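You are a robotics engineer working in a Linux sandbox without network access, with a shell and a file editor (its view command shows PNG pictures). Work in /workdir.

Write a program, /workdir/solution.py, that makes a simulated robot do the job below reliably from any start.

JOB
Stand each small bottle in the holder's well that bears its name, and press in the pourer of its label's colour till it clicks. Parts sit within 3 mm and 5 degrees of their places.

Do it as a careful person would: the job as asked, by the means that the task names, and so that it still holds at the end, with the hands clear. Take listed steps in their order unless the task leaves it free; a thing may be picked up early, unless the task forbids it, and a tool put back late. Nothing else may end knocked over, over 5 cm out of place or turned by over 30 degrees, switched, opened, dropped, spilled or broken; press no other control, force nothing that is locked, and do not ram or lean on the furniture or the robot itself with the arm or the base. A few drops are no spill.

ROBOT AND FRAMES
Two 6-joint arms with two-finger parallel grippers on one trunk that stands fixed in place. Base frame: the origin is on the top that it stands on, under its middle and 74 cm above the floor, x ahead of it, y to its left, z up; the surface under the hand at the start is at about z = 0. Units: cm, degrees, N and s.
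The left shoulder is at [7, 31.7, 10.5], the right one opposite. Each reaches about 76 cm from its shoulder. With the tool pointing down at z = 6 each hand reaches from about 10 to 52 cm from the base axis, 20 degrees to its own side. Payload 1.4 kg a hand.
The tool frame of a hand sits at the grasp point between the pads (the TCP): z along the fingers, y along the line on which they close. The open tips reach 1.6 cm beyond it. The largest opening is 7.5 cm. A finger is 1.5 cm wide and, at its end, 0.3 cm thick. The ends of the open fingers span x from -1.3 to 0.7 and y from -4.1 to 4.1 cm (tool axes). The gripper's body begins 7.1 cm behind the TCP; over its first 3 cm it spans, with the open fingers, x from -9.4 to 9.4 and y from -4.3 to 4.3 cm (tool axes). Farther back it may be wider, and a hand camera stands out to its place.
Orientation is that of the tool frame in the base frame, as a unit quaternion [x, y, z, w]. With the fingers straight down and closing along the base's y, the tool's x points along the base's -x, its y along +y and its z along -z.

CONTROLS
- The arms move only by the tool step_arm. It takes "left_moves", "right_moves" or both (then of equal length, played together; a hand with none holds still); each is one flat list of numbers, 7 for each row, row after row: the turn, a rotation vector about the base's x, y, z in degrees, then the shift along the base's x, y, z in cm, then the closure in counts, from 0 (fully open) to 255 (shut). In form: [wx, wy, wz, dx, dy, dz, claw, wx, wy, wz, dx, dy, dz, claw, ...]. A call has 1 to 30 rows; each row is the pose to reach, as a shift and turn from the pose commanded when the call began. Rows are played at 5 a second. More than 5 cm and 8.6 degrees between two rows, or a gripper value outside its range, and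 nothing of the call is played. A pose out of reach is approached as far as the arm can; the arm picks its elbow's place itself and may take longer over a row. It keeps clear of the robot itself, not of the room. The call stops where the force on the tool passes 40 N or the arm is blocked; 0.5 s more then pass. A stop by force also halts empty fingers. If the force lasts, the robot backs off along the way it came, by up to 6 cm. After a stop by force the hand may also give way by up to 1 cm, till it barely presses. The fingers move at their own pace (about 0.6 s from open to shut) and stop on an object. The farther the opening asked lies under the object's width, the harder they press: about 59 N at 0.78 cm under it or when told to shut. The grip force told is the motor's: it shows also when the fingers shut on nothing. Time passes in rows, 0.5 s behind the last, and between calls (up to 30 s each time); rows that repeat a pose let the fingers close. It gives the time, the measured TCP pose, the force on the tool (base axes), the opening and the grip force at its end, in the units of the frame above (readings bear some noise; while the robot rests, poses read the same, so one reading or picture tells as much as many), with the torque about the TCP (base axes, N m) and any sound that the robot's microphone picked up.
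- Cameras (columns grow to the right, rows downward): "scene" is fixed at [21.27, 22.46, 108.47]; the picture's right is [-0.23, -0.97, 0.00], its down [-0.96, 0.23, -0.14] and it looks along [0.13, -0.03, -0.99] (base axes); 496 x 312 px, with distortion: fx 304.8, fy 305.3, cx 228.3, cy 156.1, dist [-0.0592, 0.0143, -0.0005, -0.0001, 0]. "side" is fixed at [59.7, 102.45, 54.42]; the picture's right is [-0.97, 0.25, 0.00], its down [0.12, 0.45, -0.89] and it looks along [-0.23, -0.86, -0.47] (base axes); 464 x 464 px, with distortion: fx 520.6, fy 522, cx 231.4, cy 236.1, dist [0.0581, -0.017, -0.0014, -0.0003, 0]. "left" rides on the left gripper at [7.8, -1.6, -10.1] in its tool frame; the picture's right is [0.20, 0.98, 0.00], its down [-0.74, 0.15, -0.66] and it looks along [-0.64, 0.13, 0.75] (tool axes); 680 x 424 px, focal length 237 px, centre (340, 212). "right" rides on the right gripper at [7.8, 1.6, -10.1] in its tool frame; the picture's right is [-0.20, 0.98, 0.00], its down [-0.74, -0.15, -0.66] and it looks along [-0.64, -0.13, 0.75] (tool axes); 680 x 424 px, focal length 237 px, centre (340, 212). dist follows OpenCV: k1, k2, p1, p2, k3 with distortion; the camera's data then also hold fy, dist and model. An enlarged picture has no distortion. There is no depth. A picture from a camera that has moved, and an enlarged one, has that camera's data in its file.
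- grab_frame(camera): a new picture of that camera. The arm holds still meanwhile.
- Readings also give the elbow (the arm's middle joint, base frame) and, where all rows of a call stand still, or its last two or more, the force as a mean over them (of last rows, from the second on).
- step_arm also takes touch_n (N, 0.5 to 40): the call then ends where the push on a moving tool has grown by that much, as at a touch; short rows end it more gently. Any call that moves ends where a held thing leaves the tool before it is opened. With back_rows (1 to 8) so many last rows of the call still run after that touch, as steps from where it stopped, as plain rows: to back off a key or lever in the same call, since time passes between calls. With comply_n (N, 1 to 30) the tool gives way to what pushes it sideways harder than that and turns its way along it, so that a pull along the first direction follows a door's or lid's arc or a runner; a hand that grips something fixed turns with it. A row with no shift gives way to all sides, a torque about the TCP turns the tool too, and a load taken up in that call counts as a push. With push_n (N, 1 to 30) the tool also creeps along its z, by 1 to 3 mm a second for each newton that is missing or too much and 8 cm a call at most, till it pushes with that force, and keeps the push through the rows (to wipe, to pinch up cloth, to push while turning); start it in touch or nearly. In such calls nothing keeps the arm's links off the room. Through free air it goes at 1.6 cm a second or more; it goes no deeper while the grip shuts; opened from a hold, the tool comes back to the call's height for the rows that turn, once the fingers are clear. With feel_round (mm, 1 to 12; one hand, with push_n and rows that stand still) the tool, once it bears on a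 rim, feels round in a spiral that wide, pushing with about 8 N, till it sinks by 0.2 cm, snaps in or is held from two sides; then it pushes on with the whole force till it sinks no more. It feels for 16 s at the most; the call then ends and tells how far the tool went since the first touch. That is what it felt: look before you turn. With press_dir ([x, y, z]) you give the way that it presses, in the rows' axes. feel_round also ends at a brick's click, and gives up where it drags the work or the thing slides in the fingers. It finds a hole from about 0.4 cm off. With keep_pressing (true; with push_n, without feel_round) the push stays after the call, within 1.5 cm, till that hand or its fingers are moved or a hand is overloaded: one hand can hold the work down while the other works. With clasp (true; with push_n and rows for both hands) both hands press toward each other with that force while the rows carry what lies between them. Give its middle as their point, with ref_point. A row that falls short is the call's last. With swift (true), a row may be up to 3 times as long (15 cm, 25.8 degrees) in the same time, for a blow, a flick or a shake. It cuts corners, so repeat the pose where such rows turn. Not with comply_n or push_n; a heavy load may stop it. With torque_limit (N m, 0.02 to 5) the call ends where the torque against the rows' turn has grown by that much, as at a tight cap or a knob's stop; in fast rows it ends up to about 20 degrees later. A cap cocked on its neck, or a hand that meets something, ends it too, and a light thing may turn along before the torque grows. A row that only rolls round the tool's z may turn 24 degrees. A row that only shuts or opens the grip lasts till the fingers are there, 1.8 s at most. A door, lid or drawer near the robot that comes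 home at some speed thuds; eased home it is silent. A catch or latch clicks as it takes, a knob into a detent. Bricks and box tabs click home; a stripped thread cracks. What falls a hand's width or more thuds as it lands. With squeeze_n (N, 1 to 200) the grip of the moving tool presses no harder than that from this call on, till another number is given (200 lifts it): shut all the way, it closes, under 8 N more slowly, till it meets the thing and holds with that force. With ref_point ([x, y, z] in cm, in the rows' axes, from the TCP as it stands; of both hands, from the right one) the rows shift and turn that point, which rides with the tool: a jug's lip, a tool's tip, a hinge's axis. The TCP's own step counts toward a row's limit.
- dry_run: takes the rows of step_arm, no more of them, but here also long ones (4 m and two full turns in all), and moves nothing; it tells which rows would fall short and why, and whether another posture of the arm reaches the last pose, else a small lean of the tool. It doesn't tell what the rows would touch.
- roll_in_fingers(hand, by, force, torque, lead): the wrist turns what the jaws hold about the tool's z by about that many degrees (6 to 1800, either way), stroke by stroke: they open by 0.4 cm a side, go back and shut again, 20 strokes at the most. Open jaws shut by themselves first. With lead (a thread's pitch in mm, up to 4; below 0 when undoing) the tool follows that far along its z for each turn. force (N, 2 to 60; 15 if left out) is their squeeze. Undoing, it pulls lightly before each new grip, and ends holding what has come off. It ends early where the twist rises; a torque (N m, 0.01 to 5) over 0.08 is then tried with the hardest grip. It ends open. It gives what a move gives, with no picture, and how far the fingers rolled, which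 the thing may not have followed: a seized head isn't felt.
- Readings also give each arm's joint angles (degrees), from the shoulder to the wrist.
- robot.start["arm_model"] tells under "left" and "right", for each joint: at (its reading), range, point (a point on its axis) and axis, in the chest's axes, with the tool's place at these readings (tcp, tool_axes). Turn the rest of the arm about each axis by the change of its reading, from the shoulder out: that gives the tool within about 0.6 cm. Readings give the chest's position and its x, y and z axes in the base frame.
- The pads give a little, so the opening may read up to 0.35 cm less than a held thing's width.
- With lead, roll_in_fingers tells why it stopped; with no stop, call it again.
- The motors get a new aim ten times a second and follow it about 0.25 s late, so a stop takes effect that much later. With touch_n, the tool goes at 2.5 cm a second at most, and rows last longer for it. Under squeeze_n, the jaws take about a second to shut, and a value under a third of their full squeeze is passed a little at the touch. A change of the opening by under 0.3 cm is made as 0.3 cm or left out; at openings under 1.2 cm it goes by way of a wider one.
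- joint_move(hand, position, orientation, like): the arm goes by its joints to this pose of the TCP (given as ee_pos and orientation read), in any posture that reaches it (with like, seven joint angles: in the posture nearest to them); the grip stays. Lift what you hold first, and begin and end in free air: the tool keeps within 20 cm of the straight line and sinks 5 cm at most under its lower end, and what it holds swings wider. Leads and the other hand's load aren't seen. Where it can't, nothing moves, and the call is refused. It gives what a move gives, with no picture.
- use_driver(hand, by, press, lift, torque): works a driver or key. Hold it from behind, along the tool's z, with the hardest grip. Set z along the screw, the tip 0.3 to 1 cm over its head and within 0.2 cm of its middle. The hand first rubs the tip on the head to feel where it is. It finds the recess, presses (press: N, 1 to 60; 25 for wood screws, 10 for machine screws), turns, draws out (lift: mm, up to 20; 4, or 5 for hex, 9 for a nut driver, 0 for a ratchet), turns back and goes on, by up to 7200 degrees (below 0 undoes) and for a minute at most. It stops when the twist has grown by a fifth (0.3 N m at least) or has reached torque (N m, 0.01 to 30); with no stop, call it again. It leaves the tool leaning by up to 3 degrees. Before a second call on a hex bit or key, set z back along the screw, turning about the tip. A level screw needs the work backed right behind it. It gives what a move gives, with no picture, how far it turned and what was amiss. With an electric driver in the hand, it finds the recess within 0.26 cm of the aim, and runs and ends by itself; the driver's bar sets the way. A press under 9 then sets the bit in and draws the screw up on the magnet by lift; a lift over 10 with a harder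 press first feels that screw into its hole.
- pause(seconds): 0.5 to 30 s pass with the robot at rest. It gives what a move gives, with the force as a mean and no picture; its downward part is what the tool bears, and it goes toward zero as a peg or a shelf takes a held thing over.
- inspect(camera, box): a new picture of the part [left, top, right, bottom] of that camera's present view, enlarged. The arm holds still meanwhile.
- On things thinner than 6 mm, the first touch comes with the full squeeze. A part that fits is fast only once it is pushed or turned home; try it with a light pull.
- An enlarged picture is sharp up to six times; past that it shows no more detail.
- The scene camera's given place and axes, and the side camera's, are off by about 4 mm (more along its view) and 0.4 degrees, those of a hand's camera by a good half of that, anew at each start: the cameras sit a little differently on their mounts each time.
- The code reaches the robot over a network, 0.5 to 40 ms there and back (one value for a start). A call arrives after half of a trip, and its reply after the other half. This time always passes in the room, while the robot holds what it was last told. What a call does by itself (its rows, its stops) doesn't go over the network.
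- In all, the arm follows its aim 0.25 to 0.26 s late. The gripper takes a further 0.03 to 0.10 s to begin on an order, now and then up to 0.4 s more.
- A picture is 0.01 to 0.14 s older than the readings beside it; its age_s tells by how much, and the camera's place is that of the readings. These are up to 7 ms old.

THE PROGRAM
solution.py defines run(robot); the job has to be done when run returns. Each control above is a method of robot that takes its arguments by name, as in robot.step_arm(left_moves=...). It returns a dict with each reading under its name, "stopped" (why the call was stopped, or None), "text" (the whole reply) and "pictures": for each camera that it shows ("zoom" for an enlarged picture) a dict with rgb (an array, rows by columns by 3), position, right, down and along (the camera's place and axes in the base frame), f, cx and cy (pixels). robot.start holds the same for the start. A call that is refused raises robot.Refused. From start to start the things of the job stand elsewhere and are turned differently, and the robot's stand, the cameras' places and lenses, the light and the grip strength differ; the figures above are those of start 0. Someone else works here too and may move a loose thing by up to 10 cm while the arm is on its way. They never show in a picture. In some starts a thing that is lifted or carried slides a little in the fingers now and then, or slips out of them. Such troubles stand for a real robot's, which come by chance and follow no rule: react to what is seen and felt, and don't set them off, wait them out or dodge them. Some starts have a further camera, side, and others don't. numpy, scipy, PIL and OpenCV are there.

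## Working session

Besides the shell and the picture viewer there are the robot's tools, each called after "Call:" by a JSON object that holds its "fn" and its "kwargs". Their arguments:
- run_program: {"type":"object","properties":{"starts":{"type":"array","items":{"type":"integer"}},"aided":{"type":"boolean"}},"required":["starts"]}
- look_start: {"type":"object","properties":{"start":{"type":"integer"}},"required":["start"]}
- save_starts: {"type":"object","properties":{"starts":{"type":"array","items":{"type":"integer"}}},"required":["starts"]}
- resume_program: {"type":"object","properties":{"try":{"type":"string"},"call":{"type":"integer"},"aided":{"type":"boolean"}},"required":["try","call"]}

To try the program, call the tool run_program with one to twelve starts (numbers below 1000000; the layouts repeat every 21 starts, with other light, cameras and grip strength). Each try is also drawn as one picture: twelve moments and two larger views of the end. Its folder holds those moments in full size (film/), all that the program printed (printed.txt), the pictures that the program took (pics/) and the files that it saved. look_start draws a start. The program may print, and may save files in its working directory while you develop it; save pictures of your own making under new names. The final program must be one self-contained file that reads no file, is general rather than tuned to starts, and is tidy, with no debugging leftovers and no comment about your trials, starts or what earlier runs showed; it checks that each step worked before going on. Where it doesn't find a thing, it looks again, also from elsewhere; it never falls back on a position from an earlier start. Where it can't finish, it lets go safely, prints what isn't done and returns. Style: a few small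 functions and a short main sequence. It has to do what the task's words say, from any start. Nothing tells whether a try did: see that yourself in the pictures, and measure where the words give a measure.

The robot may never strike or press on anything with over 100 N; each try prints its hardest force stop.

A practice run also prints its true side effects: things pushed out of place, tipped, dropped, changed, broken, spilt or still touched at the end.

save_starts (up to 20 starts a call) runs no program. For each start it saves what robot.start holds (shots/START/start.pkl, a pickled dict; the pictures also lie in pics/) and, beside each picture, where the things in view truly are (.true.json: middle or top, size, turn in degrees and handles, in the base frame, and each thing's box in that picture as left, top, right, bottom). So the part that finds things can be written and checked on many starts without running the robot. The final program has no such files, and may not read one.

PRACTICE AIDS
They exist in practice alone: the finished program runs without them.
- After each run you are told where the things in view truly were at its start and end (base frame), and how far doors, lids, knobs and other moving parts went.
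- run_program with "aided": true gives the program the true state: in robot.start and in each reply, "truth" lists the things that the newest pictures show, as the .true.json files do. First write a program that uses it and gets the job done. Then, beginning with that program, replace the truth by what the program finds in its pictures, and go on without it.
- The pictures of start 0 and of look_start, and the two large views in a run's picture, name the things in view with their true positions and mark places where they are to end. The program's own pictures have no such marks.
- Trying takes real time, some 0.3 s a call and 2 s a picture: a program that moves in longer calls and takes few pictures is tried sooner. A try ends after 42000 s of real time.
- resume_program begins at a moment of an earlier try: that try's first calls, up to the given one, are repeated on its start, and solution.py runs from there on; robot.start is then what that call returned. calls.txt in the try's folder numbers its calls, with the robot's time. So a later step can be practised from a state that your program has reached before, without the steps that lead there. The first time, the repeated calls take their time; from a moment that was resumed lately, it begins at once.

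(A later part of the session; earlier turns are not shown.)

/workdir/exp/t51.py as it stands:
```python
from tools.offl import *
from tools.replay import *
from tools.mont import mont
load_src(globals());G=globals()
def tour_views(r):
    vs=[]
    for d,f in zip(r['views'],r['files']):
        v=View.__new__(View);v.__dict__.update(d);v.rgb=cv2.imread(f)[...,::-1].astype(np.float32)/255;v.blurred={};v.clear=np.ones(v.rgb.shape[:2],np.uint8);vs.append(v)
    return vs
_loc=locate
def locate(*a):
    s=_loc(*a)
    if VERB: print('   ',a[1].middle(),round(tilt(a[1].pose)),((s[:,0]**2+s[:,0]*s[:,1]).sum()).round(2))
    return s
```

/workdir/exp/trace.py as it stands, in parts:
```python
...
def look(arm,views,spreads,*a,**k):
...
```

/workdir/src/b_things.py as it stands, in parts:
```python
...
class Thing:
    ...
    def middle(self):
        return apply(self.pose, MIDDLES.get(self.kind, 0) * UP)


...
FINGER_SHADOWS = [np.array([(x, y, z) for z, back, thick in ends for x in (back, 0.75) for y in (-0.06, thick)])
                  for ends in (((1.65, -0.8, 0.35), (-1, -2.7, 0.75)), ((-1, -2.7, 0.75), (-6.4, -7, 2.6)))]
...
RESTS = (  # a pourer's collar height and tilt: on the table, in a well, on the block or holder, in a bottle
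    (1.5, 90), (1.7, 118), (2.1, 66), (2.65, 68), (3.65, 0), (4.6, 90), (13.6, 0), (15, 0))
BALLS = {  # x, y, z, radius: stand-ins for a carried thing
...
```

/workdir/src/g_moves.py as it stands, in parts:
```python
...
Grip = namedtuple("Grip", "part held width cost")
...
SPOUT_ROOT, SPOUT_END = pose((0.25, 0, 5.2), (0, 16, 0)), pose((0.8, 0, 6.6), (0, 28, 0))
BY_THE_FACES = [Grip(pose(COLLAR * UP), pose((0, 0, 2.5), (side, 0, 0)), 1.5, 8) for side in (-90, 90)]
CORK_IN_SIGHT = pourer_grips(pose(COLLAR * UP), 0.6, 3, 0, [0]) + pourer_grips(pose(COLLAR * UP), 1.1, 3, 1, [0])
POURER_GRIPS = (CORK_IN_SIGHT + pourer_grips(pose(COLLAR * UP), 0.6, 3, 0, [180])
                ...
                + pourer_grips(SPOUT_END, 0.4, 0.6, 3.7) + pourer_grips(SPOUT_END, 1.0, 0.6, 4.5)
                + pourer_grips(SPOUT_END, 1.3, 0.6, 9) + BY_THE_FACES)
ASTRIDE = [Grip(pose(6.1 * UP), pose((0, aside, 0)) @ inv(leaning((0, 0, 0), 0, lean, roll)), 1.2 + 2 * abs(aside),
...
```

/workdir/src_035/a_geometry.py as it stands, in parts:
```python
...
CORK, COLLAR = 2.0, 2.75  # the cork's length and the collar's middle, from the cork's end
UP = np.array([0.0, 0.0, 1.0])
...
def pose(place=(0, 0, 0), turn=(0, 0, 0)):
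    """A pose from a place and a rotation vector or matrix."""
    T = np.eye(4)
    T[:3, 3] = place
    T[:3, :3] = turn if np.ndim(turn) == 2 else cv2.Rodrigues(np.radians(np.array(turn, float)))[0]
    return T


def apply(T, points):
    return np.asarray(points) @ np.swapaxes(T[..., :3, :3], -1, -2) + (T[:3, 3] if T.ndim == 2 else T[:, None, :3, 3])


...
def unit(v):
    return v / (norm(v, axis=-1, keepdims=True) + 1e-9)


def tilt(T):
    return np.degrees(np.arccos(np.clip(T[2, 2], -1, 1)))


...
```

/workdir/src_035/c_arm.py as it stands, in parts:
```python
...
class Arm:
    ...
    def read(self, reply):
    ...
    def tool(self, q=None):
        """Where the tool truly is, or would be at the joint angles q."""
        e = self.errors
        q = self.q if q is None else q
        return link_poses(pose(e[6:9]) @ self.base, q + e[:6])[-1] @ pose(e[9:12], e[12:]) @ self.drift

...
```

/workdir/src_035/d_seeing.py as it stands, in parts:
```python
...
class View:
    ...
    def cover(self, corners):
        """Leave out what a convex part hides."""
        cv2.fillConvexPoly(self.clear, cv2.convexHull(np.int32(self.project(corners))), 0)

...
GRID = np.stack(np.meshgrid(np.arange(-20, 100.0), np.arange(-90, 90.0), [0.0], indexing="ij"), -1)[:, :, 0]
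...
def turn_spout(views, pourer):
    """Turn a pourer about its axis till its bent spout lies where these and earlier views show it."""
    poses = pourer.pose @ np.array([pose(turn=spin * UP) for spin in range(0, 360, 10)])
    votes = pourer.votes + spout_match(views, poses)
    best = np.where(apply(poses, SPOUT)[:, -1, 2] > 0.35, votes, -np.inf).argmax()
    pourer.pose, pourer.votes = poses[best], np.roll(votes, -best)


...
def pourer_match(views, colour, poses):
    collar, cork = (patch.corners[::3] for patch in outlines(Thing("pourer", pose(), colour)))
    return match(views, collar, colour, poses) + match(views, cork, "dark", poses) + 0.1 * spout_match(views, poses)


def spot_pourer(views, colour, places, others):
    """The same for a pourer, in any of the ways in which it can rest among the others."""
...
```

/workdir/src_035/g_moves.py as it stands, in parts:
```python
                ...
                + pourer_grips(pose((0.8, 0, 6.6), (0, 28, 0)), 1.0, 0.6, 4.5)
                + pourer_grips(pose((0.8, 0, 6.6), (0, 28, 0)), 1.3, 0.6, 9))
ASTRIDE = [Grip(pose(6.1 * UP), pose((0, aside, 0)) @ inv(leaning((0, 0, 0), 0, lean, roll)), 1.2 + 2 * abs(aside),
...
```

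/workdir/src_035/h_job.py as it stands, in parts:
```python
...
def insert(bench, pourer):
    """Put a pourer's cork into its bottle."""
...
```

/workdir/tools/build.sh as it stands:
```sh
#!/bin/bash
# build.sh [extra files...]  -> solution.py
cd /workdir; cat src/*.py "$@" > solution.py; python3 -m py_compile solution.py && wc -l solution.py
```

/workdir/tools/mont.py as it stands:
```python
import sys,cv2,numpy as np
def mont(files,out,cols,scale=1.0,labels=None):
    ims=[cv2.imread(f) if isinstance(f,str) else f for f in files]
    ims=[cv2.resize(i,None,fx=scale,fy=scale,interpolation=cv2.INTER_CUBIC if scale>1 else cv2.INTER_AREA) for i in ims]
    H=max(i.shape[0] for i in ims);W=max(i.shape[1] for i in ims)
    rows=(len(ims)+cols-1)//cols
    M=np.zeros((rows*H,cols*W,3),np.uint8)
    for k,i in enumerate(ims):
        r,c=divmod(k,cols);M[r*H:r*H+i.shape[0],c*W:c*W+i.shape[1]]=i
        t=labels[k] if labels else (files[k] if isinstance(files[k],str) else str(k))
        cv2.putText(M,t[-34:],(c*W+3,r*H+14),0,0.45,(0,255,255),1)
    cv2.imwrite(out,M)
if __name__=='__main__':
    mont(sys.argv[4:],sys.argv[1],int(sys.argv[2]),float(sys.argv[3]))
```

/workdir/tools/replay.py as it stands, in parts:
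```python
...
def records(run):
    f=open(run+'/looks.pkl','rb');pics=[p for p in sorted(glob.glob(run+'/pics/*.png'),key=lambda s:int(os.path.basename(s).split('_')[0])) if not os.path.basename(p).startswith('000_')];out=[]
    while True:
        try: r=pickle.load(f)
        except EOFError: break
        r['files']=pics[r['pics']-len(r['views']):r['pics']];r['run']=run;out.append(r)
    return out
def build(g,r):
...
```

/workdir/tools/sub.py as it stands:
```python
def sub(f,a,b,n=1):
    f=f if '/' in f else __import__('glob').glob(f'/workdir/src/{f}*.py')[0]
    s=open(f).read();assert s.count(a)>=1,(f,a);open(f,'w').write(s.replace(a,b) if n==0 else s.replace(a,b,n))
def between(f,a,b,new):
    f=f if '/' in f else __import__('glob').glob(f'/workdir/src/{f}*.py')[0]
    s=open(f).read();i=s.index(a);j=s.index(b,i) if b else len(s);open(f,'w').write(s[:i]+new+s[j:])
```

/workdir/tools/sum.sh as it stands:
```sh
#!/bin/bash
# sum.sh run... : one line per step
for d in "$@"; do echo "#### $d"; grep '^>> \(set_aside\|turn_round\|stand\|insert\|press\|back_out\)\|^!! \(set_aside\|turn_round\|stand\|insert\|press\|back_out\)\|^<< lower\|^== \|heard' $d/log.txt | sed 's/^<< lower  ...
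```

Call:
{"fn": "run_program", "kwargs": {"starts": [96,98,102,105], "aided": true}}

```text
start 96: the program ran to its end; ended at 797 s after 545 calls; force stops 0; side effects: none; picture: runs/037_start96/film.png
truly, at the start (base frame, cm): spiced rum bottle middle [11.8, 3.4, 5.9], turned 132.0 degrees; peach syrup bottle middle [27.0, 14.9, 5.9], turned 109.0 degrees; basil syrup bottle middle [33.6, 5.8, 5.9], turned 129.0 degrees; cacao syrup bottle middle [33.0, -31.6, 5.9], turned -174.0 degrees; blue pourer middle [35.6, -12.0, 5.0], turned 163.0 degrees; orange pourer middle [48.2, -16.2, 1.5], turned 31.0 degrees; green pourer middle [49.7, -30.3, 1.5], turned 130.0 degrees; red pourer middle [11.1, -7.5, 1.5], turned 128.0 degrees; pourer block middle [24.0, -18.4, 1.4], turned -45.0 degrees; leaflet middle [57.5, 6.5, 13.3], turned -54.0 degrees
truly, at the end (base frame, cm): spiced rum bottle middle [23.9, -0.5, 6.9], turned 76.0 degrees; peach syrup bottle middle [29.9, -6.6, 6.9], turned 28.0 degrees; basil syrup bottle middle [35.8, -12.6, 6.9], turned 106.0 degrees; cacao syrup bottle middle [41.8, -18.6, 6.9], turned -173.0 degrees; blue pourer middle [2.7, -5.7, 1.5], turned 124.0 degrees; orange pourer middle [45.2, -40.7, 1.5], turned -7.0 degrees; green pourer middle [49.7, -30.3, 1.5], turned 130.0 degrees; red pourer middle [43.0, -49.3, 1.5], turned -23.0 degrees; pourer block middle [24.0, -18.4, 1.4], turned -45.0 degrees
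Setback: the arm was stopped: stopped in row 3 (right hand): the held thing left the tool; the commanded pose is now the measured one.
Setback: the fingers missed the blue pourer.
Setback: a move fell short.
Stopped: the hand cannot get clear to look round.
Not done: the blue pourer has not clicked into its bottle.
Not done: the orange pourer has not clicked into its bottle.
Not done: the green pourer has not clicked into its bottle.
Not done: the red pourer has not clicked into its bottle.

start 98: the program ran to its end; ended at 1461 s after 964 calls; force stops 0; side effects: none; picture: runs/037_start98/film.png
truly, at the start (base frame, cm): spiced rum bottle middle [17.6, 4.6, 5.9], turned 28.0 degrees; peach syrup bottle middle [20.6, -8.7, 5.9], turned 40.0 degrees; basil syrup bottle middle [24.4, -38.6, 5.9], turned 151.0 degrees; cacao syrup bottle middle [60.3, -46.9, 5.9], turned -70.0 degrees; blue pourer middle [39.0, -1.7, 1.5], turned 41.0 degrees; orange pourer middle [36.6, -24.9, 1.5], turned -146.0 degrees; green pourer middle [60.7, -30.1, 1.5], turned 141.0 degrees; red pourer middle [48.2, -12.6, 1.5], turned 62.0 degrees; pourer block middle [31.1, -25.5, 1.4], turned -45.0 degrees; leaflet middle [53.4, 6.9, 13.3], turned -51.0 degrees
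truly, at the end (base frame, cm): spiced rum bottle middle [31.0, -7.6, 6.9], turned -3.0 degrees; peach syrup bottle middle [36.9, -13.6, 6.9], turned -2.0 degrees; basil syrup bottle middle [43.0, -19.6, 6.9], turned -171.0 degrees; cacao syrup bottle middle [49.0, -25.7, 6.9], turned -4.0 degrees; blue pourer middle [31.0, -7.6, 14.8], turned 128.0 degrees; orange pourer middle [36.6, -24.9, 1.5], turned -146.0 degrees; green pourer middle [43.0, -19.5, 14.8], turned 36.0 degrees; red pourer middle [48.9, -25.7, 14.8], turned 122.0 degrees; pourer block middle [31.1, -25.5, 1.4], turned -45.0 degrees
Setback: the orange pourer is not where it was.
Setback: the orange pourer is not where it was.
Setback: the fingers missed the orange pourer.
Setback: the orange pourer is not where it was.
Setback: the orange pourer is not where it was.
Setback: the fingers missed the orange pourer.
Setback: the fingers missed the orange pourer.
Setback: the fingers missed the orange pourer.
Setback: the fingers missed the orange pourer.
Setback: the fingers missed the orange pourer.
Setback: the orange pourer is not where it was.
Not done: the orange pourer has not clicked into its bottle.

start 102: the program ran to its end; ended at 16652 s after 8405 calls; force stops 0; side effects: none; picture: runs/037_start102/film.png
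truly, at the start (base frame, cm): spiced rum bottle middle [72.9, 29.0, 5.9], turned -26.0 degrees; peach syrup bottle middle [45.9, 37.1, 5.9], turned -69.0 degrees; basil syrup bottle middle [24.4, -4.6, 5.9], turned -151.0 degrees; cacao syrup bottle middle [16.0, 2.0, 5.9], turned -17.0 degrees; blue pourer middle [48.1, 8.3, 1.5], turned -170.0 degrees; orange pourer middle [28.5, 37.0, 1.5], turned 160.0 degrees; green pourer middle [28.1, 15.6, 1.5], turned 109.0 degrees; red pourer middle [38.4, 0.7, 1.5], turned -177.0 degrees; pourer block middle [31.1, 25.5, 1.4], turned -135.0 degrees; leaflet middle [60.2, -2.4, 13.3], turned -134.0 degrees
truly, at the end (base frame, cm): spiced rum bottle middle [64.6, 22.0, 5.9], turned -43.0 degrees; peach syrup bottle middle [45.9, 37.1, 5.9], turned -69.0 degrees; basil syrup bottle middle [21.8, -3.8, 5.9], turned -141.0 degrees; cacao syrup bottle middle [15.5, 2.5, 5.9], turned -7.0 degrees; blue pourer middle [48.1, 7.7, 2.1], turned -176.0 degrees; orange pourer middle [28.5, 37.0, 1.5], turned 160.0 degrees; green pourer middle [28.1, 15.6, 1.5], turned 109.0 degrees; red pourer middle [38.4, 0.7, 1.5], turned -177.0 degrees; pourer block middle [31.1, 25.5, 1.4], turned -135.0 degrees
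ttle is not where it was.
Setback: the green bottle is not where it was.
Setback: the green bottle is not where it was.
Setback: the green bottle is not where it was.
Setback: the orange bottle is not where it was.
Setback: the orange bottle is not where it was.
Setback: the orange bottle is not where it was.
Setback: the orange bottle is not where it was.
Setback: the orange bottle is not where it was.
Setback: the blue pourer is not where it was.
Setback: the hand found no good stand at the blue pourer.
Setback: the blue pourer is not where it was.
Setback: the hand found no good stand at the blue pourer.
Setback: the blue pourer is not where it was.
Setback: the green pourer is not where it was.
Setback: the green pourer is not where it was.
Setback: the green pourer is not where it was.
Setback: the green pourer is not where it was.
Setback: the green pourer is not where it was.
Setback: the orange bottle is not where it was.
Setback: the orange bottle is not where it was.
Setback: the orange bottle is not where it was.
Setback: the orange bottle is not where it was.
Setback: the orange bottle is not where it was.
Setback: the green bottle is not where it was.
Setback: the blue bottle is not where it was.
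Setback: the green bottle is not where it was.
Setback: the blue bottle is not where it was.
Setback: the blue bottle is not where it was.
Setback: the green bottle is not where it was.
Setback: the blue bottle is not where it was.
Setback: the blue bottle is not where it was.
Setback: the green bottle is not where it was.
Setback: the green bottle is not where it was.
Setback: the green bottle is not where it was.
Setback: the green bottle is not where it was.
Setback: the green bottle is not where it was.
Setback: the green bottle is not where it was.
Setback: the green bottle is not where it was.
Setback: the orange bottle is not where it was.
Setback: the orange bottle is not where it was.
Setback: the orange bottle is not where it was.
Setback: the orange bottle is not where it was.
Setback: the orange bottle is not where it was.
Not done: the blue bottle is not in its well.
Not done: the blue pourer has not clicked into its bottle.
Not done: the orange bottle is not in its well.
Not done: the orange pourer has not clicked into its bottle.
Not done: the green bottle is not in its well.
Not done: the green pourer has not clicked into its bottle.
Not done: the red bottle is not in its well.
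Not done: the red pourer has not clicked into its bottle.

start 105: the program ran to its end; ended at 816 s after 572 calls; force stops 0; side effects: none; picture: runs/037_start105/film.png
truly, at the start (base frame, cm): spiced rum bottle middle [64.8, 38.5, 5.9], turned -44.0 degrees; peach syrup bottle middle [23.2, 47.2, 5.9], turned 101.0 degrees; basil syrup bottle middle [15.1, -2.6, 5.9], turned 103.0 degrees; cacao syrup bottle middle [36.1, 12.8, 5.9], turned -69.0 degrees; blue pourer middle [47.0, 20.4, 1.5], turned 143.0 degrees; orange pourer middle [57.6, 44.7, 1.5], turned 96.0 degrees; green pourer middle [53.9, 42.4, 1.4], turned -153.0 degrees; red pourer middle [44.9, 26.0, 1.5], turned -15.0 degrees; pourer block middle [24.0, 32.5, 1.4], turned -135.0 degrees; leaflet middle [56.0, 5.7, 13.3], turned -138.0 degrees
truly, at the end (base frame, cm): spiced rum bottle middle [64.8, 38.5, 5.9], turned -44.0 degrees; peach syrup bottle middle [35.8, 26.7, 6.9], turned 41.0 degrees; basil syrup bottle middle [29.9, 20.7, 6.9], turned -163.0 degrees; cacao syrup bottle middle [23.8, 14.7, 6.9], turned -144.0 degrees; blue pourer middle [36.7, 51.2, 1.5], turned -153.0 degrees; orange pourer middle [35.9, 26.7, 14.8], turned 15.0 degrees; green pourer middle [29.9, 20.7, 14.8], turned -9.0 degrees; red pourer middle [23.9, 14.7, 14.8], turned -13.0 degrees; pourer block middle [24.0, 32.5, 1.4], turned -135.0 degrees; leaflet middle [56.3, 5.7, 13.3], turned -137.0 degrees
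Not done: the blue bottle is not in its well.
Not done: the blue pourer has not clicked into its bottle.
```

```bash
cd /workdir; for s in 96 98 102 105; do echo "## $s"; grep -m1 '^== survey' runs/037_start$s/log.txt | cut -c1-520; head -60 runs/037_start$s/log.txt | grep 'look\|>>\|<<' | cut -c1-130 | head -18; done; du -sh runs/037_*
```

```text
## 96
== survey 98s | None block [ 24.2 -18.7   0. ] 0 | blue bottle [11.8  3.   6. ] 0 | orange bottle [26.8 14.5  6. ] 0 | green bottle [33.5  5.5  6. ] 0 | red bottle [ 33.1 -31.8   6. ] 0 | blue pourer [ 35.7 -12.2   3.8] 0 | orange pourer [ 47.5 -15.4   1.5] 90 | green pourer [ 48.9 -31.2   1.5] 89 | red pourer [10.2 -8.7  1.5] 90
 look d000 hand [-0.   -0.01 -0.45  2.32  0.26 -0.17] | h 0.5 
 look d001 hand [ 0.01 -0.   -0.24  0.5   1.29 -0.09] | h 7.9 
>> calibrate ('blue', 'orange', 'green', 'red') holder
 look d002 hand [-0.   -0.42 -0.35 -0.85  1.58 -0.11] | h 10.3 
 look d003 hand [-0.01 -0.02 -0.01  0.05 -0.02  0.02] | h 10.3 
 look d004 hand [ 0.09 -0.13 -0.13 -0.65  0.09  0.15] | h 7.6 
 look d005 hand [-0.   -0.01  0.02  0.02  0.01  0.01] | h 7.6 
 look d006 hand [-0.   -0.   -0.15  0.71 -0.04  0.03] | h 7.9 
 look d007 hand [-0.02 -0.02  0.01  0.04 -0.01  0.02] | h 7.8 
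 look d008 hand [-0.14 -0.    0.03  0.31 -0.33  0.18] | h 8.2 
 look d009 hand [-0.02 -0.   -0.02  0.03 -0.06 -0.04] | h 8.2 
 look d010 hand [ 0.02  0.18  0.06 -0.54 -0.01  0.04] | h 9.7 
 look d011 hand [-0.01  0.01  0.   -0.01 -0.01 -0.02] | h 9.7 
 look d012 hand [ 0.19  0.06  0.15 -0.17  0.26 -0.19] | h 8.9 
 look d013 hand [-0.03 -0.02 -0.    0.04 -0.07 -0.  ] | h 8.9 
<< calibrate 12.2s 
 look d014 hand [ 0.08 -0.12 -0.03 -0.36 -0.25  0.11] | h 7.2 
 look d015 hand [-0.04 -0.15 -0.13 -0.43 -0.1  -0.21] | h 10.3 
## 98
== survey 97s | None block [ 31.  -25.2  -0. ] 0 | blue bottle [15.9  4.   6. ] 0 | orange bottle [19.6 -9.1  6. ] 0 | green bottle [ 25.  -38.6   6. ] 0 | red bottle [ 61.5 -44.9   6. ] 0 | blue pourer [36.7 -0.2  1.5] 90 | orange pourer [ 37.5 -26.5   1.5] 90 | green pourer [ 60.1 -29.1   1.5] 90 | red pourer [ 46.3 -11.    1.5] 90
 look d000 hand [ 0.   -0.01  0.    0.    1.7  -0.11] | h 0.8 
 look d001 hand [ 0.01 -0.   -0.18  1.65  1.87  0.25] | h 9.2 
>> calibrate ('blue', 'orange', 'green', 'red') holder
 look d002 hand [-0.69 -0.15 -0.35  1.05  2.56  0.34] | h 10.1 
 look d003 hand [-0.02 -0.04 -0.01  0.09 -0.05  0.01] | h 10.1 
 look d004 hand [-0.24  0.02 -0.11 -0.77  0.18  0.03] | h 8.2 
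 look d005 hand [-0.01 -0.01 -0.    0.02 -0.03 -0.  ] | h 8.3 
 look d006 hand [ 0.02  0.12  0.03  1.03 -0.72  0.36] | h 7.6 
 look d007 hand [-0.02 -0.01  0.03  0.05  0.01  0.02] | h 7.6 
 look d008 hand [-0.06  0.08 -0.11  0.16  0.07  0.4 ] | h 8.1 
 look d009 hand [-0.04 -0.03  0.    0.05 -0.04  0.02] | h 8.1 
 look d010 hand [ 0.07  0.09  0.03 -0.37 -0.03  0.13] | h 9.2 
 look d011 hand [-0.03 -0.02 -0.01  0.04 -0.05  0.01] | h 9.2 
 look d012 hand [ 0.19 -0.08  0.09  0.15  0.06 -0.06] | h 9.5 
 look d013 hand [-0.03 -0.02 -0.01  0.06 -0.07 -0.02] | h 9.5 
<< calibrate 12.6s 
 look d014 hand [ 0.08 -0.12 -0.01 -0.26 -0.08 -0.03] | h 8.8 
 look d015 hand [-0.02 -0.04 -0.06 -0.29 -0.1  -0.05] | h 10.0 
## 102
== survey 162s | None block [30.7 25.  -0. ] 0 | blue bottle [73.  28.4  6. ] 0 | orange bottle [14.7 -0.6  6. ] 0 | green bottle [23.8 -5.3  6. ] 0 | blue pourer [47.6  7.8  4.6] 90 | orange pourer [27.9 35.6  1.5] 90 | green pourer [26.6 14.7  1.5] 90
 look d000 hand [ 0.01 -0.03 -0.91  8.64 -0.13  0.87] | h 4.3 
>> calibrate ('blue', 'orange', 'green', 'red') holder
 look d001 hand [ 0.94  1.26  3.36 10.7   8.62 -5.61] | h 3.8 
 look d002 hand [ 2.54  0.8   1.38 -0.13  5.5  -1.81] | h 3.9 
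 look d003 hand [-0.45 -0.22 -0.27 -1.59 -1.72 -1.6 ] | h 4.7 
 look d004 hand [-0.04  0.11 -0.64 -0.98 -0.9   0.06] | h 4.6 
 look d005 hand [ 0.87  0.69  0.42  4.58 -1.25 -3.32] | h 4.2 
 look d006 hand [ 0.05 -0.01  0.02  0.03  0.1  -0.02] | h 3.3 
 look d007 hand [ 0.77  3.56  2.31 -2.64  8.18  3.67] | h 2.5 
 look d008 hand [ 0.57  0.4   0.46 -0.7   1.68 -0.61] | h 2.3 
 look d009 hand [ -5.73   3.86  -0.6  -12.37  -3.75   1.13] | h 9.3 
 look d010 hand [-0.15  0.18 -0.18 -0.66 -0.64  0.04] | h 9.7 
<< calibrate 10.4s 
 look d011 hand [ 0.04  0.23  0.1   0.37 -0.13  0.27] | h 0.6 
 look d012 hand [-0.18 -0.3  -0.15 -0.49  0.45 -0.29] | h 0.5 
 look d013 hand [-0.17 -0.59  0.12 -0.93  0.15  0.89] | h 4.4 
 look d014 hand [ 0.05 -0.07  0.04 -0.08 -0.13 -0.1 ] | h 0.4 
 look d015 hand [-0.15 -0.06  0.02 -0.2   0.2  -0.33] | h 0.9 
## 105
== survey 37s | None block [24.1 32.5 -0. ] 0 | blue bottle [64.8 38.2  6. ] 0 | orange bottle [23.3 47.2  6. ] 0 | green bottle [14.9 -2.4  6. ] 0 | red bottle [36.  12.8  6. ] 0 | blue pourer [46.3 19.4  1.5] 90 | orange pourer [56.5 44.4  1.5] 90 | green pourer [54.6 41.1  1.4] 90 | red pourer [44.5 26.4  1.6] 90
 look d000 hand [ 0.    0.   -0.33  0.46  0.84 -0.28] | h 9.3 
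>> calibrate ('blue', 'orange', 'green', 'red') holder
 look d001 hand [ 0.03  0.2  -0.27  0.93  0.9  -0.46] | h 10.1 
 look d002 hand [-0.    0.03  0.01 -0.05  0.01 -0.03] | h 10.1 
 look d003 hand [ 0.05 -0.32  0.02 -0.33  0.35 -0.54] | h 10.1 
 look d004 hand [-0.02  0.02 -0.01 -0.06 -0.05 -0.01] | h 10.1 
 look d005 hand [-0.    0.07 -0.04  0.1  -0.37 -0.05] | h 9.2 
 look d006 hand [ 0.    0.02 -0.01 -0.05 -0.01 -0.02] | h 9.2 
 look d007 hand [-0.25 -0.06 -0.01 -0.18 -0.83  0.04] | h 5.5 
 look d008 hand [-0.02  0.01  0.03 -0.04  0.02 -0.01] | h 5.5 
 look d009 hand [ 0.1   0.09 -0.22  0.19  0.24  0.29] | h 7.2 
 look d010 hand [-0.01  0.03  0.01 -0.08 -0.03  0.01] | h 7.2 
 look d011 hand [ 0.1  -0.14 -0.02  0.32  0.07 -0.08] | h 9.3 
 look d012 hand [ 0.   -0.   -0.    0.01  0.   -0.  ] | h 9.2 
<< calibrate 12.1s 
 look d013 hand [ 0.07  0.12 -0.08  0.15 -0.06  0.33] | h 6.3 
 look d014 hand [-0.1   0.15 -0.09  0.35  0.11  0.27] | h 8.8 
 look d015 hand [ 0.06 -0.06 -0.04 -0.03 -0.06 -0.03] | h 7.4 
1.6G	runs/037_start102
89M	runs/037_start105
89M	runs/037_start96
156M	runs/037_start98
```

```bash
cd /workdir; tools/sum.sh runs/037_start96 runs/037_start105 | cut -c1-1500; tail -25 runs/037_start96/log.txt | sed 's/aim-q \[[^]]*\]//' | cut -c1-200
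```

```text
#### runs/037_start96
 [survey 98s] | set_aside blueP 0.81 | set_aside orangeP 1.19 | set_aside redP 1.06 | set_aside orangeP 0.90 | stand blueB 3.00 | stand orangeB 2.96 | stand greenB 2.96 | stand redB 2.90 | insert blueP 1.68 | press blueP !!the arm was stopped: stopped in row 3 (right hand): the held thing left the tool; the commanded pose is now | back_out [survey 32s] | set_aside blueP !!the fingers missed the blueP | back_out [survey 34s] | set_aside blueP !!a move fell short | back_out | back_out | back_out== end 688s 545 calls
#### runs/037_start105
 [survey 37s] | set_aside blueP 0.75 | set_aside orangeP 1.02 | set_aside redP 0.59 | stand blueB !!there is no way to reach the blueB | stand orangeB 2.89 | stand blueB !!there is no way to reach the blueB | stand greenB 2.91 | stand blueB !!there is no way to reach the blueB | stand redB 2.94 | stand blueB !!there is no way to reach the blueB | set_aside orangeP 0.83 | stand blueB !!there is no way to reach the blueB | insert orangeP 2.18 | stand blueB !!there is no way to reach the blueB | press orangeP 'snap' | stand blueB !!there is no way to reach the blueB | insert greenP !!there is no way to reach the greenP | insert redP 2.35 | set_aside greenP 0.89 | stand blueB !!there is no way to reach the blueB | insert greenP 2.12 | stand blueB !!there is no way to reach the blueB | press greenP 'snap' | stand blueB !!there is no way to reach the blueB | press redP 'snap' | stand blueB !!there is no way to reach the blueB [survey 21s] | stand blueB !!there is no way to reach the blueB [survey 25s] | stand blueB !!there is no way to reach the blueB== end 653s 572 calls
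528 t=773.7 n5 held [  6.16 -10.76   7.78]  F [0.82 0.82 0.88] op 3.8 
529 t=775.9 n8 held [ 5.33 -7.9   5.22]  F [ 0.5 -0.4  0.4] op 3.8 
530 t=778.0 n8 held [ 4.99 -7.92  5.16]  F [0.1 0.4 0.6] op 3.8 
531 t=779.9 n7 held [ 4.9  -7.82  5.22]  F [-1.1  0.9  0.5] op 3.8 
 look d103 hand [ 0.11  0.06  0.13 -0.18 -0.55  0.21] | h 0.7  | pb [0.71 0.52] [ 0.17  0.33  0.03  0.12 -0.21 -0.92]
534 t=782.0 n7 held [ 4.89 -7.48  5.24]  F [ 0.6 -1.3  0.9] op 3.8 
535 t=783.9 n7 held [ 4.79 -7.33  5.33]  F [0.3 0.6 0.8] op 3.8 
537 t=786.5 n11 held [ 4.3  -6.19  4.03]  F [-0.2 -0.3  0.8] op 3.8 {'right hand out of reach, approached as far as the arm can': "row 10 (row 10: the arm would meet the robot's body; short by 0.4 cm 
!! reach_for a move fell short
!! take a move fell short
!! set_aside a move fell short
>> back_out
saved 537 back_out
539 t=787.2 n3 held [ 4.3  -6.19  4.02]  F [0.5 0.4 0.9] op 3.8 {'right hand out of reach, approached as far as the arm can': "row 1 (row 1: the arm would meet the robot's body; short by 0.9 cm and 1.
<< back_out 0.5s 
541 t=790.8 n24 held [ 4.32 -6.22  4.  ]  F [-0.2 -0.8  0.2] op 3.8 
>> back_out
saved 541 back_out
543 t=792.3 n3 held [ 4.32 -6.22  4.  ]  F [ 0.1  0.3 -0.4] op 3.8 
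<< back_out 0.9s 
>> back_out
saved 543 back_out
545 t=797.0 n3 held [ 4.32 -6.22  4.  ]  F [0.2 0.5 0.1] op 3.8 
<< back_out 2.3s 
== end 688s 545 calls
```

```bash
cd /workdir; rm -rf runs/037_start102/pics/[1-9]???_* runs/037_start102/state*; awk '/>> insert blue/{c++} c==1' runs/037_start96/log.txt | sed 's/aim-q \[[^]]*\]//' | awk '/>> back_out/{exit} {print}' | grep -v '^[0-9]* t=.* n[78] ' | cut -c1-230 | head -60; tail -12 runs/037_start96/calls.txt | cut -c1-250; grep '^537\|^539' runs/037_start96/log.txt | cut -c1-700
```

```text
>> insert blue pourer
saved 340 insert
>> take blue pourer
>> reach_for blue pourer
341 t=518.4 n5 held [ 39.45 -18.73  15.18]  F [ 0.96 -0.08 -0.79] op 5.2 
342 t=523.2 n21 held [ 36.07 -45.25   7.43]  F [-0.4  1.4  0.8] op 5.2 
 look d072 hand [-0.   -0.09  0.06  0.03 -0.03  0.02] | h 0.0  | pb [0.48 0.5 ] [ 0.37  0.56 -0.01 -0.08  0.04 -7.61]
 look d073 hand [-0.   -0.    0.06  0.08 -0.05 -0.  ] | h 0.0  | pb [0.68 0.48] [ 0.01  0.01 -0.01 -0.12  0.07  0.05]
347 t=525.5 n5 held [ 36.01 -45.26   7.51]  F [-0.05  0.54  0.77] op 5.2 
 look d074 hand [ 0.01  0.    0.12 -0.02 -0.01  0.  ] | h 0.0  | pb [0.56 0.12] [-0.02 -0.03  0.    0.05 -0.01 -0.6 ]
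351 t=529.5 n6 held [ 35.82 -44.5    4.  ]  F [-0.5  0.1  1. ] op 5.2 
 look d075 hand [-0.07 -0.12  0.09 -0.04  0.01  0.01] | h 0.0  | pb [0.55 0.18] [ 0.12  0.16  0.    0.05 -0.01 -0.43]
<< reach_for 12.1s (3, 0.25)
356 t=535.5 n5 held [ 36.79 -43.05   2.29]  F [-0.58  0.49  1.93] op 2.9 
357 t=537.8 n9 held [ 38.28 -40.65   6.8 ]  F [-0.3 -0.7 -1.5] op 2.9 
<< take 15.0s 
>> bring
359 t=545.8 n34 held [23.76 -0.93 15.2 ]  F [1.9 0.7 0.3] op 2.9 
<< bring 5.9s 
>> feed blue bottle
>> line_up blue bottle
 look d076 hand [-0.07 -0.15 -0.22 -0.08  0.06  0.01] | h 0.0  | pb [0.52 0.23] [ 0.05  0.04  0.18 -0.03 -0.16  0.2 ] | bb [0. 1.] [ 0.02  0.03  0.01 -0.04 -0.   -0.  ]
362 t=547.7 n6 held [23.86 -0.72 13.03]  F [-0.7  0.9  1.3] op 2.9 
 look d077 hand [-0.1   0.02  0.02  0.01  0.05  0.01] | h 0.0  | pb [0.46 0.26] [-0.04  0.03  0.05 -0.03 -0.08  0.19] | bb [0.08 0.77] [ 0.02 -0.   -0.    0.    0.02 -0.  ]
 look d078 hand [-0.03  0.09  0.01  0.01 -0.01  0.01] | h 0.0  | pb [0.53 0.23] [ 0.    0.01  0.01 -0.02  0.06  0.11] | bb [0.37 0.83] [ 0.   -0.02 -0.    0.05  0.03 -0.  ]
 look d079 hand [ 0.02 -0.02 -0.   -0.02 -0.04  0.  ] | h 0.0  | pb [0.49 0.26] [ 0.01  0.01  0.   -0.01  0.02  0.06] | bb [0.17 0.98] [-0.01  0.01  0.    0.01  0.02 -0.  ]
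<< line_up 20.1s 
>> lower
380 t=573.5 n10 held [24.01 -0.88 12.14]  F [0.3 0.  1.3] op 2.88 
384 t=581.0 n4 held [23.89 -0.61 11.61]  F [1.69 1.72 2.68] op 2.88 
385 t=582.3 n4 held [23.84 -0.67 11.56]  F [1.52 2.36 4.54] op 2.88 
386 t=583.4 n3 held [23.87 -0.69 11.52]  F [0.8  2.26 5.32] op 2.88 
387 t=584.6 n3 held [23.87 -0.69 11.52]  F [0.96 1.87 5.3 ] op 2.88 
<< lower 16.1s 1.6836314506095515
388 t=586.3 n6 held [23.9  -0.68 11.69]  F [-0.07  0.41  0.52] op 2.88 
 look d080 hand [ 0.08  0.03 -0.01 -0.13  0.01  0.  ] | h 0.0  | pb [0.49 0.36] [-0.01 -0.   -0.02 -0.01  0.02  0.05] | bb [0.95 0.84] [-0.02  0.01  0.    0.14 -0.05 -0.  ]
>> let_go
391 t=587.6 n3 held [24.   -0.65 11.72]  F [ 0.24  0.66 -0.46] op 2.88 
392 t=589.5 n5 held [23.99 -1.58 14.52]  F [ 0.17 -0.02 -0.33] op 5.08 
 look d081 hand [-0.05  0.09  0.01 -0.11  0.05  0.01] | h 0.0  | bb [0.87 0.92]  | pb [0.43 0.1 ] [ 0.14 -0.08  0.01 -1.59 -3.57 -0.  ]
<< let_go 4.8s 
<< feed 43.6s 
<< insert 64.5s 
>> press blue pourer
saved 395 press
>> reach_for blue pourer
397 t=594.6 n5 held [23.49 -7.26 15.81]  F [-0.12  1.15 -1.36] op 3.38 
398 t=598.3 n14 held [22.45 -2.92 23.47]  F [-0.2 -2.4 -2.4] op 3.38 
 look d082 hand [-0.09 -0.14  0.08 -0.44 -0.15 -0.03] | h 3.1  | bb [0.62 0.44]  | pb [0.92 0.06] [ 0.32 -0.09 -0.21 -0.12 -5.41  0.  ]
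402 t=600.3 n5 held [22.5  -3.12 23.67]  F [-0.81 -1.85 -1.8 ] op 3.38 
403 t=602.6 n9 held [22.64 -1.26 19.88]  F [0.5 0.  1.4] op 3.38 
 look d083 hand [ 0.18 -0.03 -0.19  0.23  0.13  0.15] | h 3.7  | bb [0.59 0.46]  | pb [0.82 0.4 ] [ 0.16  0.05 -0.04  1.29 -2.87  0.  ]
406 t=605.2 n9 held [22.41 -1.39 19.24]  F [1.5 1.9 1.2] op 3.38 
408 t=609.5 n9 held [23.42 -1.12 17.55]  F [0.9 2.3 1.4] op 3.38 
<< reach_for 13.5s (1.2, 1.2)
411 t=615.5 n5 held [23.28 -0.8  17.33]  F [0.33 1.82 0.91] op 1.39 
413 t=618.8 n4 held [24.13  0.03 16.54]  F [-0.04  0.91  5.55] op 1.39 
414 t=619.9 n3 held [24.18  0.11 16.32]  F [0.16 1.21 8.96] op 1.4 
415 t=621.0 n3 held [23.92 -0.28 15.37]  F [1.18 1.84 8.98] op 1.42 
416 t=622.2 n3 held [23.91 -0.25 15.23]  F [ 1.21  1.95 13.31] op 1.46 
532 779.9 s grab_frame
533 780.0 s inspect
534 782.0 s step_arm
535 783.9 s step_arm
536 786.5 s step_arm
537 787.2 s step_arm
538 790.1 s step_arm
539 790.8 s joint_move
540 791.5 s step_arm
541 792.3 s joint_move
542 796.2 s step_arm
543 797.0 s joint_move
537 t=786.5 n11 held [ 4.3  -6.19  4.03] aim-q [0. 0. 0. 0. 0. 0.] F [-0.2 -0.3  0.8] op 3.8 {'right hand out of reach, approached as far as the arm can': "row 10 (row 10: the arm would meet the robot's body; short by 0.4 cm and 0.0 degrees)"}
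539 t=787.2 n3 held [ 4.3  -6.19  4.02] aim-q [0. 0. 0. 0. 0. 0.] F [0.5 0.4 0.9] op 3.8 {'right hand out of reach, approached as far as the arm can': "row 1 (row 1: the arm would meet the robot's body; short by 0.9 cm and 1.0 degrees)"}
```

```bash
cd /workdir; r=runs/037_start96; python3 tools/mont.py v/m.jpg 3 0.6 $r/d07{2,3,4,5,6,9}_look_0.jpg $r/d08{0,1,2,3}_look_0.jpg; sed -n '/^537/,$p' $r/calls.txt; grep -n '^41[4-9] ' $r/log.txt | cut -c1-300
```

```text
537 787.2 s step_arm
538 790.1 s step_arm
539 790.8 s joint_move
540 791.5 s step_arm
541 792.3 s joint_move
542 796.2 s step_arm
543 797.0 s joint_move
474:414 t=619.9 n3 held [24.18  0.11 16.32] aim-q [-0.24  2.53  2.57  5.62  1.33 -0.28] F [0.16 1.21 8.96] op 1.4 
475:415 t=621.0 n3 held [23.92 -0.28 15.37] aim-q [-0.29  2.61  2.74  6.12  1.79 -0.56] F [1.18 1.84 8.98] op 1.42 
476:416 t=622.2 n3 held [23.91 -0.25 15.23] aim-q [-0.28  3.35  3.57  7.41  2.32 -0.74] F [ 1.21  1.95 13.31] op 1.46 
477:417 t=623.3 n3 held [23.91 -0.17 14.96] aim-q [-0.37  3.78  4.47  8.67  3.01 -0.91] F [ 2.22  2.59 15.69] op 1.48 
478:418 t=624.4 n3 held [23.97 -0.26 14.63] aim-q [-0.22  4.34  5.1   9.94  3.66 -1.19] F [ 1.99  3.03 19.15] op 1.49 
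479:419 t=625.5 n3 held [23.97 -0.25 14.34] aim-q [-0.25  4.93  5.77 11.34  4.28 -1.46] F [ 2.92  3.63 21.6 ] op 1.49 
```

View /workdir/v/m.jpg

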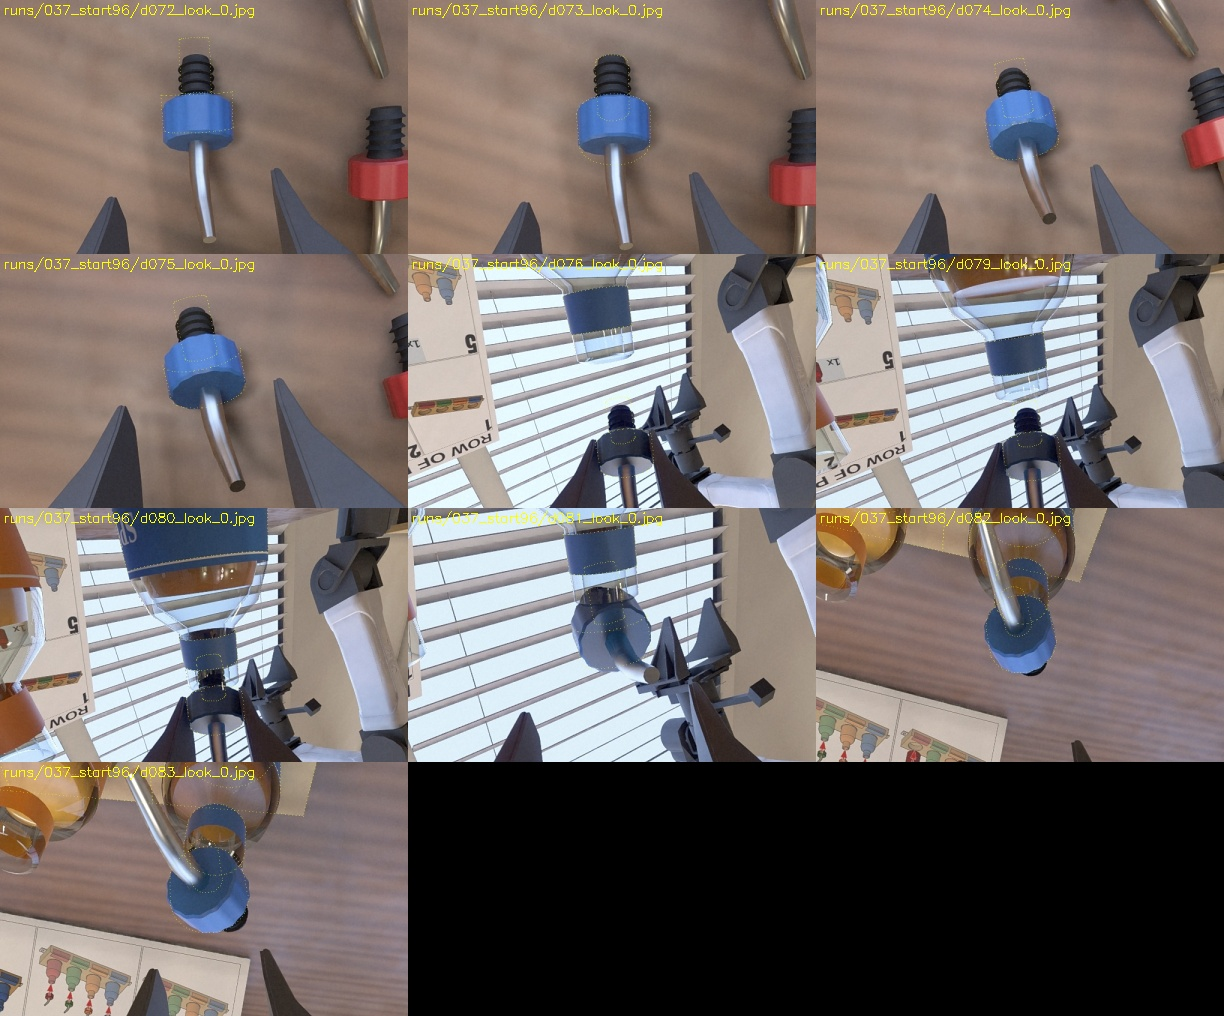

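```bash
cd /workdir; python3 - <<'E'
import sys
sys.path.insert(0,'tools')
from sub import *
sub('b',"(1.5, 90), (1.7, 118), (2.1, 66),","(1.5, 90), (1.7, 118), (1.65, 66),")
E
cat > exp/t65.py <<'E'
exec(open('exp/t51.py').read().split('_loc=locate')[0])
r=[r for r in records('runs/037_start96') if r['id']==72][0]
a,vs,sp=build(G,r)
for view, corners, side in itertools.product(vs, FINGER_SHADOWS, (-1, 1)):
    view.cover(apply(a.tool(), (corners + [0, a.opening / 2, 0]) * [1, side, 1]))
sh=look(a,vs,sp,*r['args'])[0];p=[t for t in sp if t.kind=='pourer' and t.colour=='blue'][0]
print([t for t in r['truth'] if t['name']=='blue pourer'])
print(p.middle(),tilt(p.pose),pourer_match(vs,'blue',p.pose[None]))
_loc=locate
def locate(*a):
    s=_loc(*a);turn_spout(vs,a[1]);print('   ',a[1].middle(),round(tilt(a[1].pose)),s[:,0],s[:,1],pourer_match(vs,'blue',a[1].pose[None]));return s
q,s=spot_pourer(vs,'blue',GRID[norm((GRID - p.middle())[..., :2], axis=-1) < 2],[t for t in sp if t is not p]);print(q.middle(),tilt(q.pose),s)
E
python3 - < exp/t65.py; cat tools/embed.py; cat exp/state.py | cut -c1-100
```

```text
[{'name': 'blue pourer', 'centre': [37.0, -43.2, 2.2], 'size': [3.1, 3.0, 8.0], 'yaw': 24.0, 'tilt': 66, 'foot_top_z': [-1.2, 5.6]}]
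[ 37.22 -42.47   1.5 ] 89.83512841298402 [1.7]
    [ 37.22 -42.47   1.49] 90 [0.48 0.48] [0.54 0.44] [2.24]
    [ 36.96 -42.99   1.67] 118 [0.68 0.68] [0.48 0.56] [2.36]
    [ 36.98 -42.93   1.61] 65 [0.66 0.66] [0.57 0.39] [3.]
[ 36.98 -42.93   1.61] 65.26172319964839 0.8495427584662192
import sys,base64,zlib,pickle,re
d=pickle.load(open(sys.argv[1],'rb'));d['rest']['overview']['rgb']=d['rest']['overview']['rgb'][:2,:2]
open('exp/state.py','w').write('import base64,zlib\nRESUME=%s\nSTATE=zlib.decompress(base64.b64decode(%r))\n'%(re.findall(r'state(\d+)',sys.argv[1])[0],base64.b64encode(zlib.compress(pickle.dumps(d)))))
import base64,zlib
RESUME=165
STATE=zlib.decompress(base64.b64decode(b'eJzNWXlcE+e6DqvK4opUbi3NkbZihZwk7BzMTA9LVCqiRbG40CwTEo2ZOJm
```

```bash
cd /workdir; python3 - <<'E'
import sys
sys.path.insert(0,'tools')
from sub import *
sub('g',"""1.3, 0.6, 9) + BY_THE_FACES)""","1.3, 0.6, 9))")
sub('g',"""BY_THE_FACES = [Grip(pose(COLLAR * UP), pose((0, 0, 2.5), (side, 0, 0)), 1.5, 8) for side in (-90, 90)]\n""","")
E
python3 tools/embed.py runs/037_start96/state537.pkl; cat > exp/r1.py <<'E'
def resumed(b):
    arm=b.arm;R=b.robot
    print(arm.q,arm.tool())
    print(R.start['text'][:900])
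    for name,row in dict(still=[0]*6,up=[0,0,0,0,0,3],back=[0,0,0,*(-3*arm.tool()[:3,2])],out=[0,0,0,*(3*unit(arm.tool()[:3,3]*[1,1,0]))]).items():
        print(name,R.dry_run(right_moves=[*row,arm.claw])['text'][:300])
    r=R.step_arm(right_moves=np.ravel([[0,0,0,*(-k*arm.tool()[:3,2]),arm.claw] for k in (1,2,3,4,5,6)]).tolist());print(r['text'][:900])
E
tools/build.sh exp/dev.py exp/state.py exp/r1.py exp/trace.py
```

```text
1613 solution.py
```

Call:
{"fn": "resume_program", "kwargs": {"try": "037_start96", "call": 536, "aided": true}}

```text
start 96: the program ran to its end; ended at 788 s after 5 calls; force stops 0; side effects: none; picture: runs/038_start96/film.png
truly, at the start (base frame, cm): spiced rum bottle middle [11.8, 3.4, 5.9], turned 132.0 degrees; peach syrup bottle middle [27.0, 14.9, 5.9], turned 109.0 degrees; basil syrup bottle middle [33.6, 5.8, 5.9], turned 129.0 degrees; cacao syrup bottle middle [33.0, -31.6, 5.9], turned -174.0 degrees; blue pourer middle [35.6, -12.0, 5.0], turned 163.0 degrees; orange pourer middle [48.2, -16.2, 1.5], turned 31.0 degrees; green pourer middle [49.7, -30.3, 1.5], turned 130.0 degrees; red pourer middle [11.1, -7.5, 1.5], turned 128.0 degrees; pourer block middle [24.0, -18.4, 1.4], turned -45.0 degrees; leaflet middle [57.5, 6.5, 13.3], turned -54.0 degrees
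truly, at the end (base frame, cm): spiced rum bottle middle [23.9, -0.5, 6.9], turned 76.0 degrees; peach syrup bottle middle [29.9, -6.6, 6.9], turned 28.0 degrees; basil syrup bottle middle [35.8, -12.6, 6.9], turned 106.0 degrees; cacao syrup bottle middle [41.8, -18.6, 6.9], turned -173.0 degrees; blue pourer middle [2.7, -5.7, 1.5], turned 124.0 degrees; orange pourer middle [45.2, -40.7, 1.5], turned -7.0 degrees; green pourer middle [49.7, -30.3, 1.5], turned 130.0 degrees; red pourer middle [43.0, -49.3, 1.5], turned -23.0 degrees; pourer block middle [24.0, -18.4, 1.4], turned -45.0 degrees
[ 84.97 -28.57  60.19 -67.54  21.6   28.49] [[ 0.4  -0.86 -0.32  4.3 ]
 [-0.66 -0.51  0.55 -6.19]
 [-0.63 -0.   -0.77  4.03]
 [ 0.    0.    0.    1.  ]]
t: 786.5
left_ee_pos: [17.25, 41.43, 24.53]
left_orientation: [-0.39, 0.898, 0.055, 0.197]
left_contact_force: [-0.9, -0.6, 1.0]
left_wrist_torque: [0.03, 0.01, 0.0]
left_opening: 7.51
left_finger_force: 0.1
left_joint angles: [-49.2, -27.4, 0.0, 96.4, 87.7, 86.0, -1.3]
left_elbow: [-0.61, 22.31, 33.9]
right_ee_pos: [3.97, -5.58, 4.52]
right_orientation: [0.813, -0.464, -0.3, -0.182]
right_contact_force: [-0.2, -0.6, 1.8]
right_wrist_torque: [-0.02, -0.02, -0.02]
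right_opening: 3.8
right_finger_force: 0.0
right_joint angles: [85.0, -28.5, 0.0, 150.2, 22.4, 68.4, -28.5]
right_elbow: [5.1, -40.49, 33.7]
right hand out of reach, approached as far as the arm can: row 10 (row 10: the arm would meet the robot's body; short by 0.4 cm and 0.0 degrees)
right joints allow a turn about the tool's z of: [0.0, 0.0]
chest position: [-0.02, 0.01, 10.49]
chest axes: [[1.0, 0.0, 0.0], [0.0, 1.0, 0.0], [0
still every row is in reach
up every row is in reach
back every row is in reach
out every row is in reach
t: 788.3
left_ee_pos: [17.25, 41.43, 24.53]
left_orientation: [-0.39, 0.898, 0.055, 0.197]
left_contact_force: [0.4, 0.4, -0.3]
left_wrist_torque: [-0.02, 0.01, 0.0]
left_opening: 7.51
left_finger_force: 0.0
left_joint angles: [-49.2, -27.4, 0.0, 96.4, 87.7, 86.0, -1.3]
left_elbow: [-0.61, 22.31, 33.9]
right_ee_pos: [5.6, -8.88, 8.15]
right_orientation: [0.812, -0.467, -0.3, -0.18]
right_contact_force: [-0.5, 0.4, -0.9]
right_wrist_torque: [0.01, 0.01, -0.06]
right_opening: 3.8
right_finger_force: 0.1
right_joint angles: [77.4, -38.3, 0.0, 145.3, 40.2, 64.1, -35.1]
right_elbow: [2.9, -44.02, 31.21]
right joints allow a turn about the tool's z of: [10.0, -80.0]
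chest position: [-0.02, 0.01, 10.49]
chest axes: [[1.0, 0.0, 0.0], [0.0, 1.0, 0.0], [0.0, 0.0, 1.0]]
```

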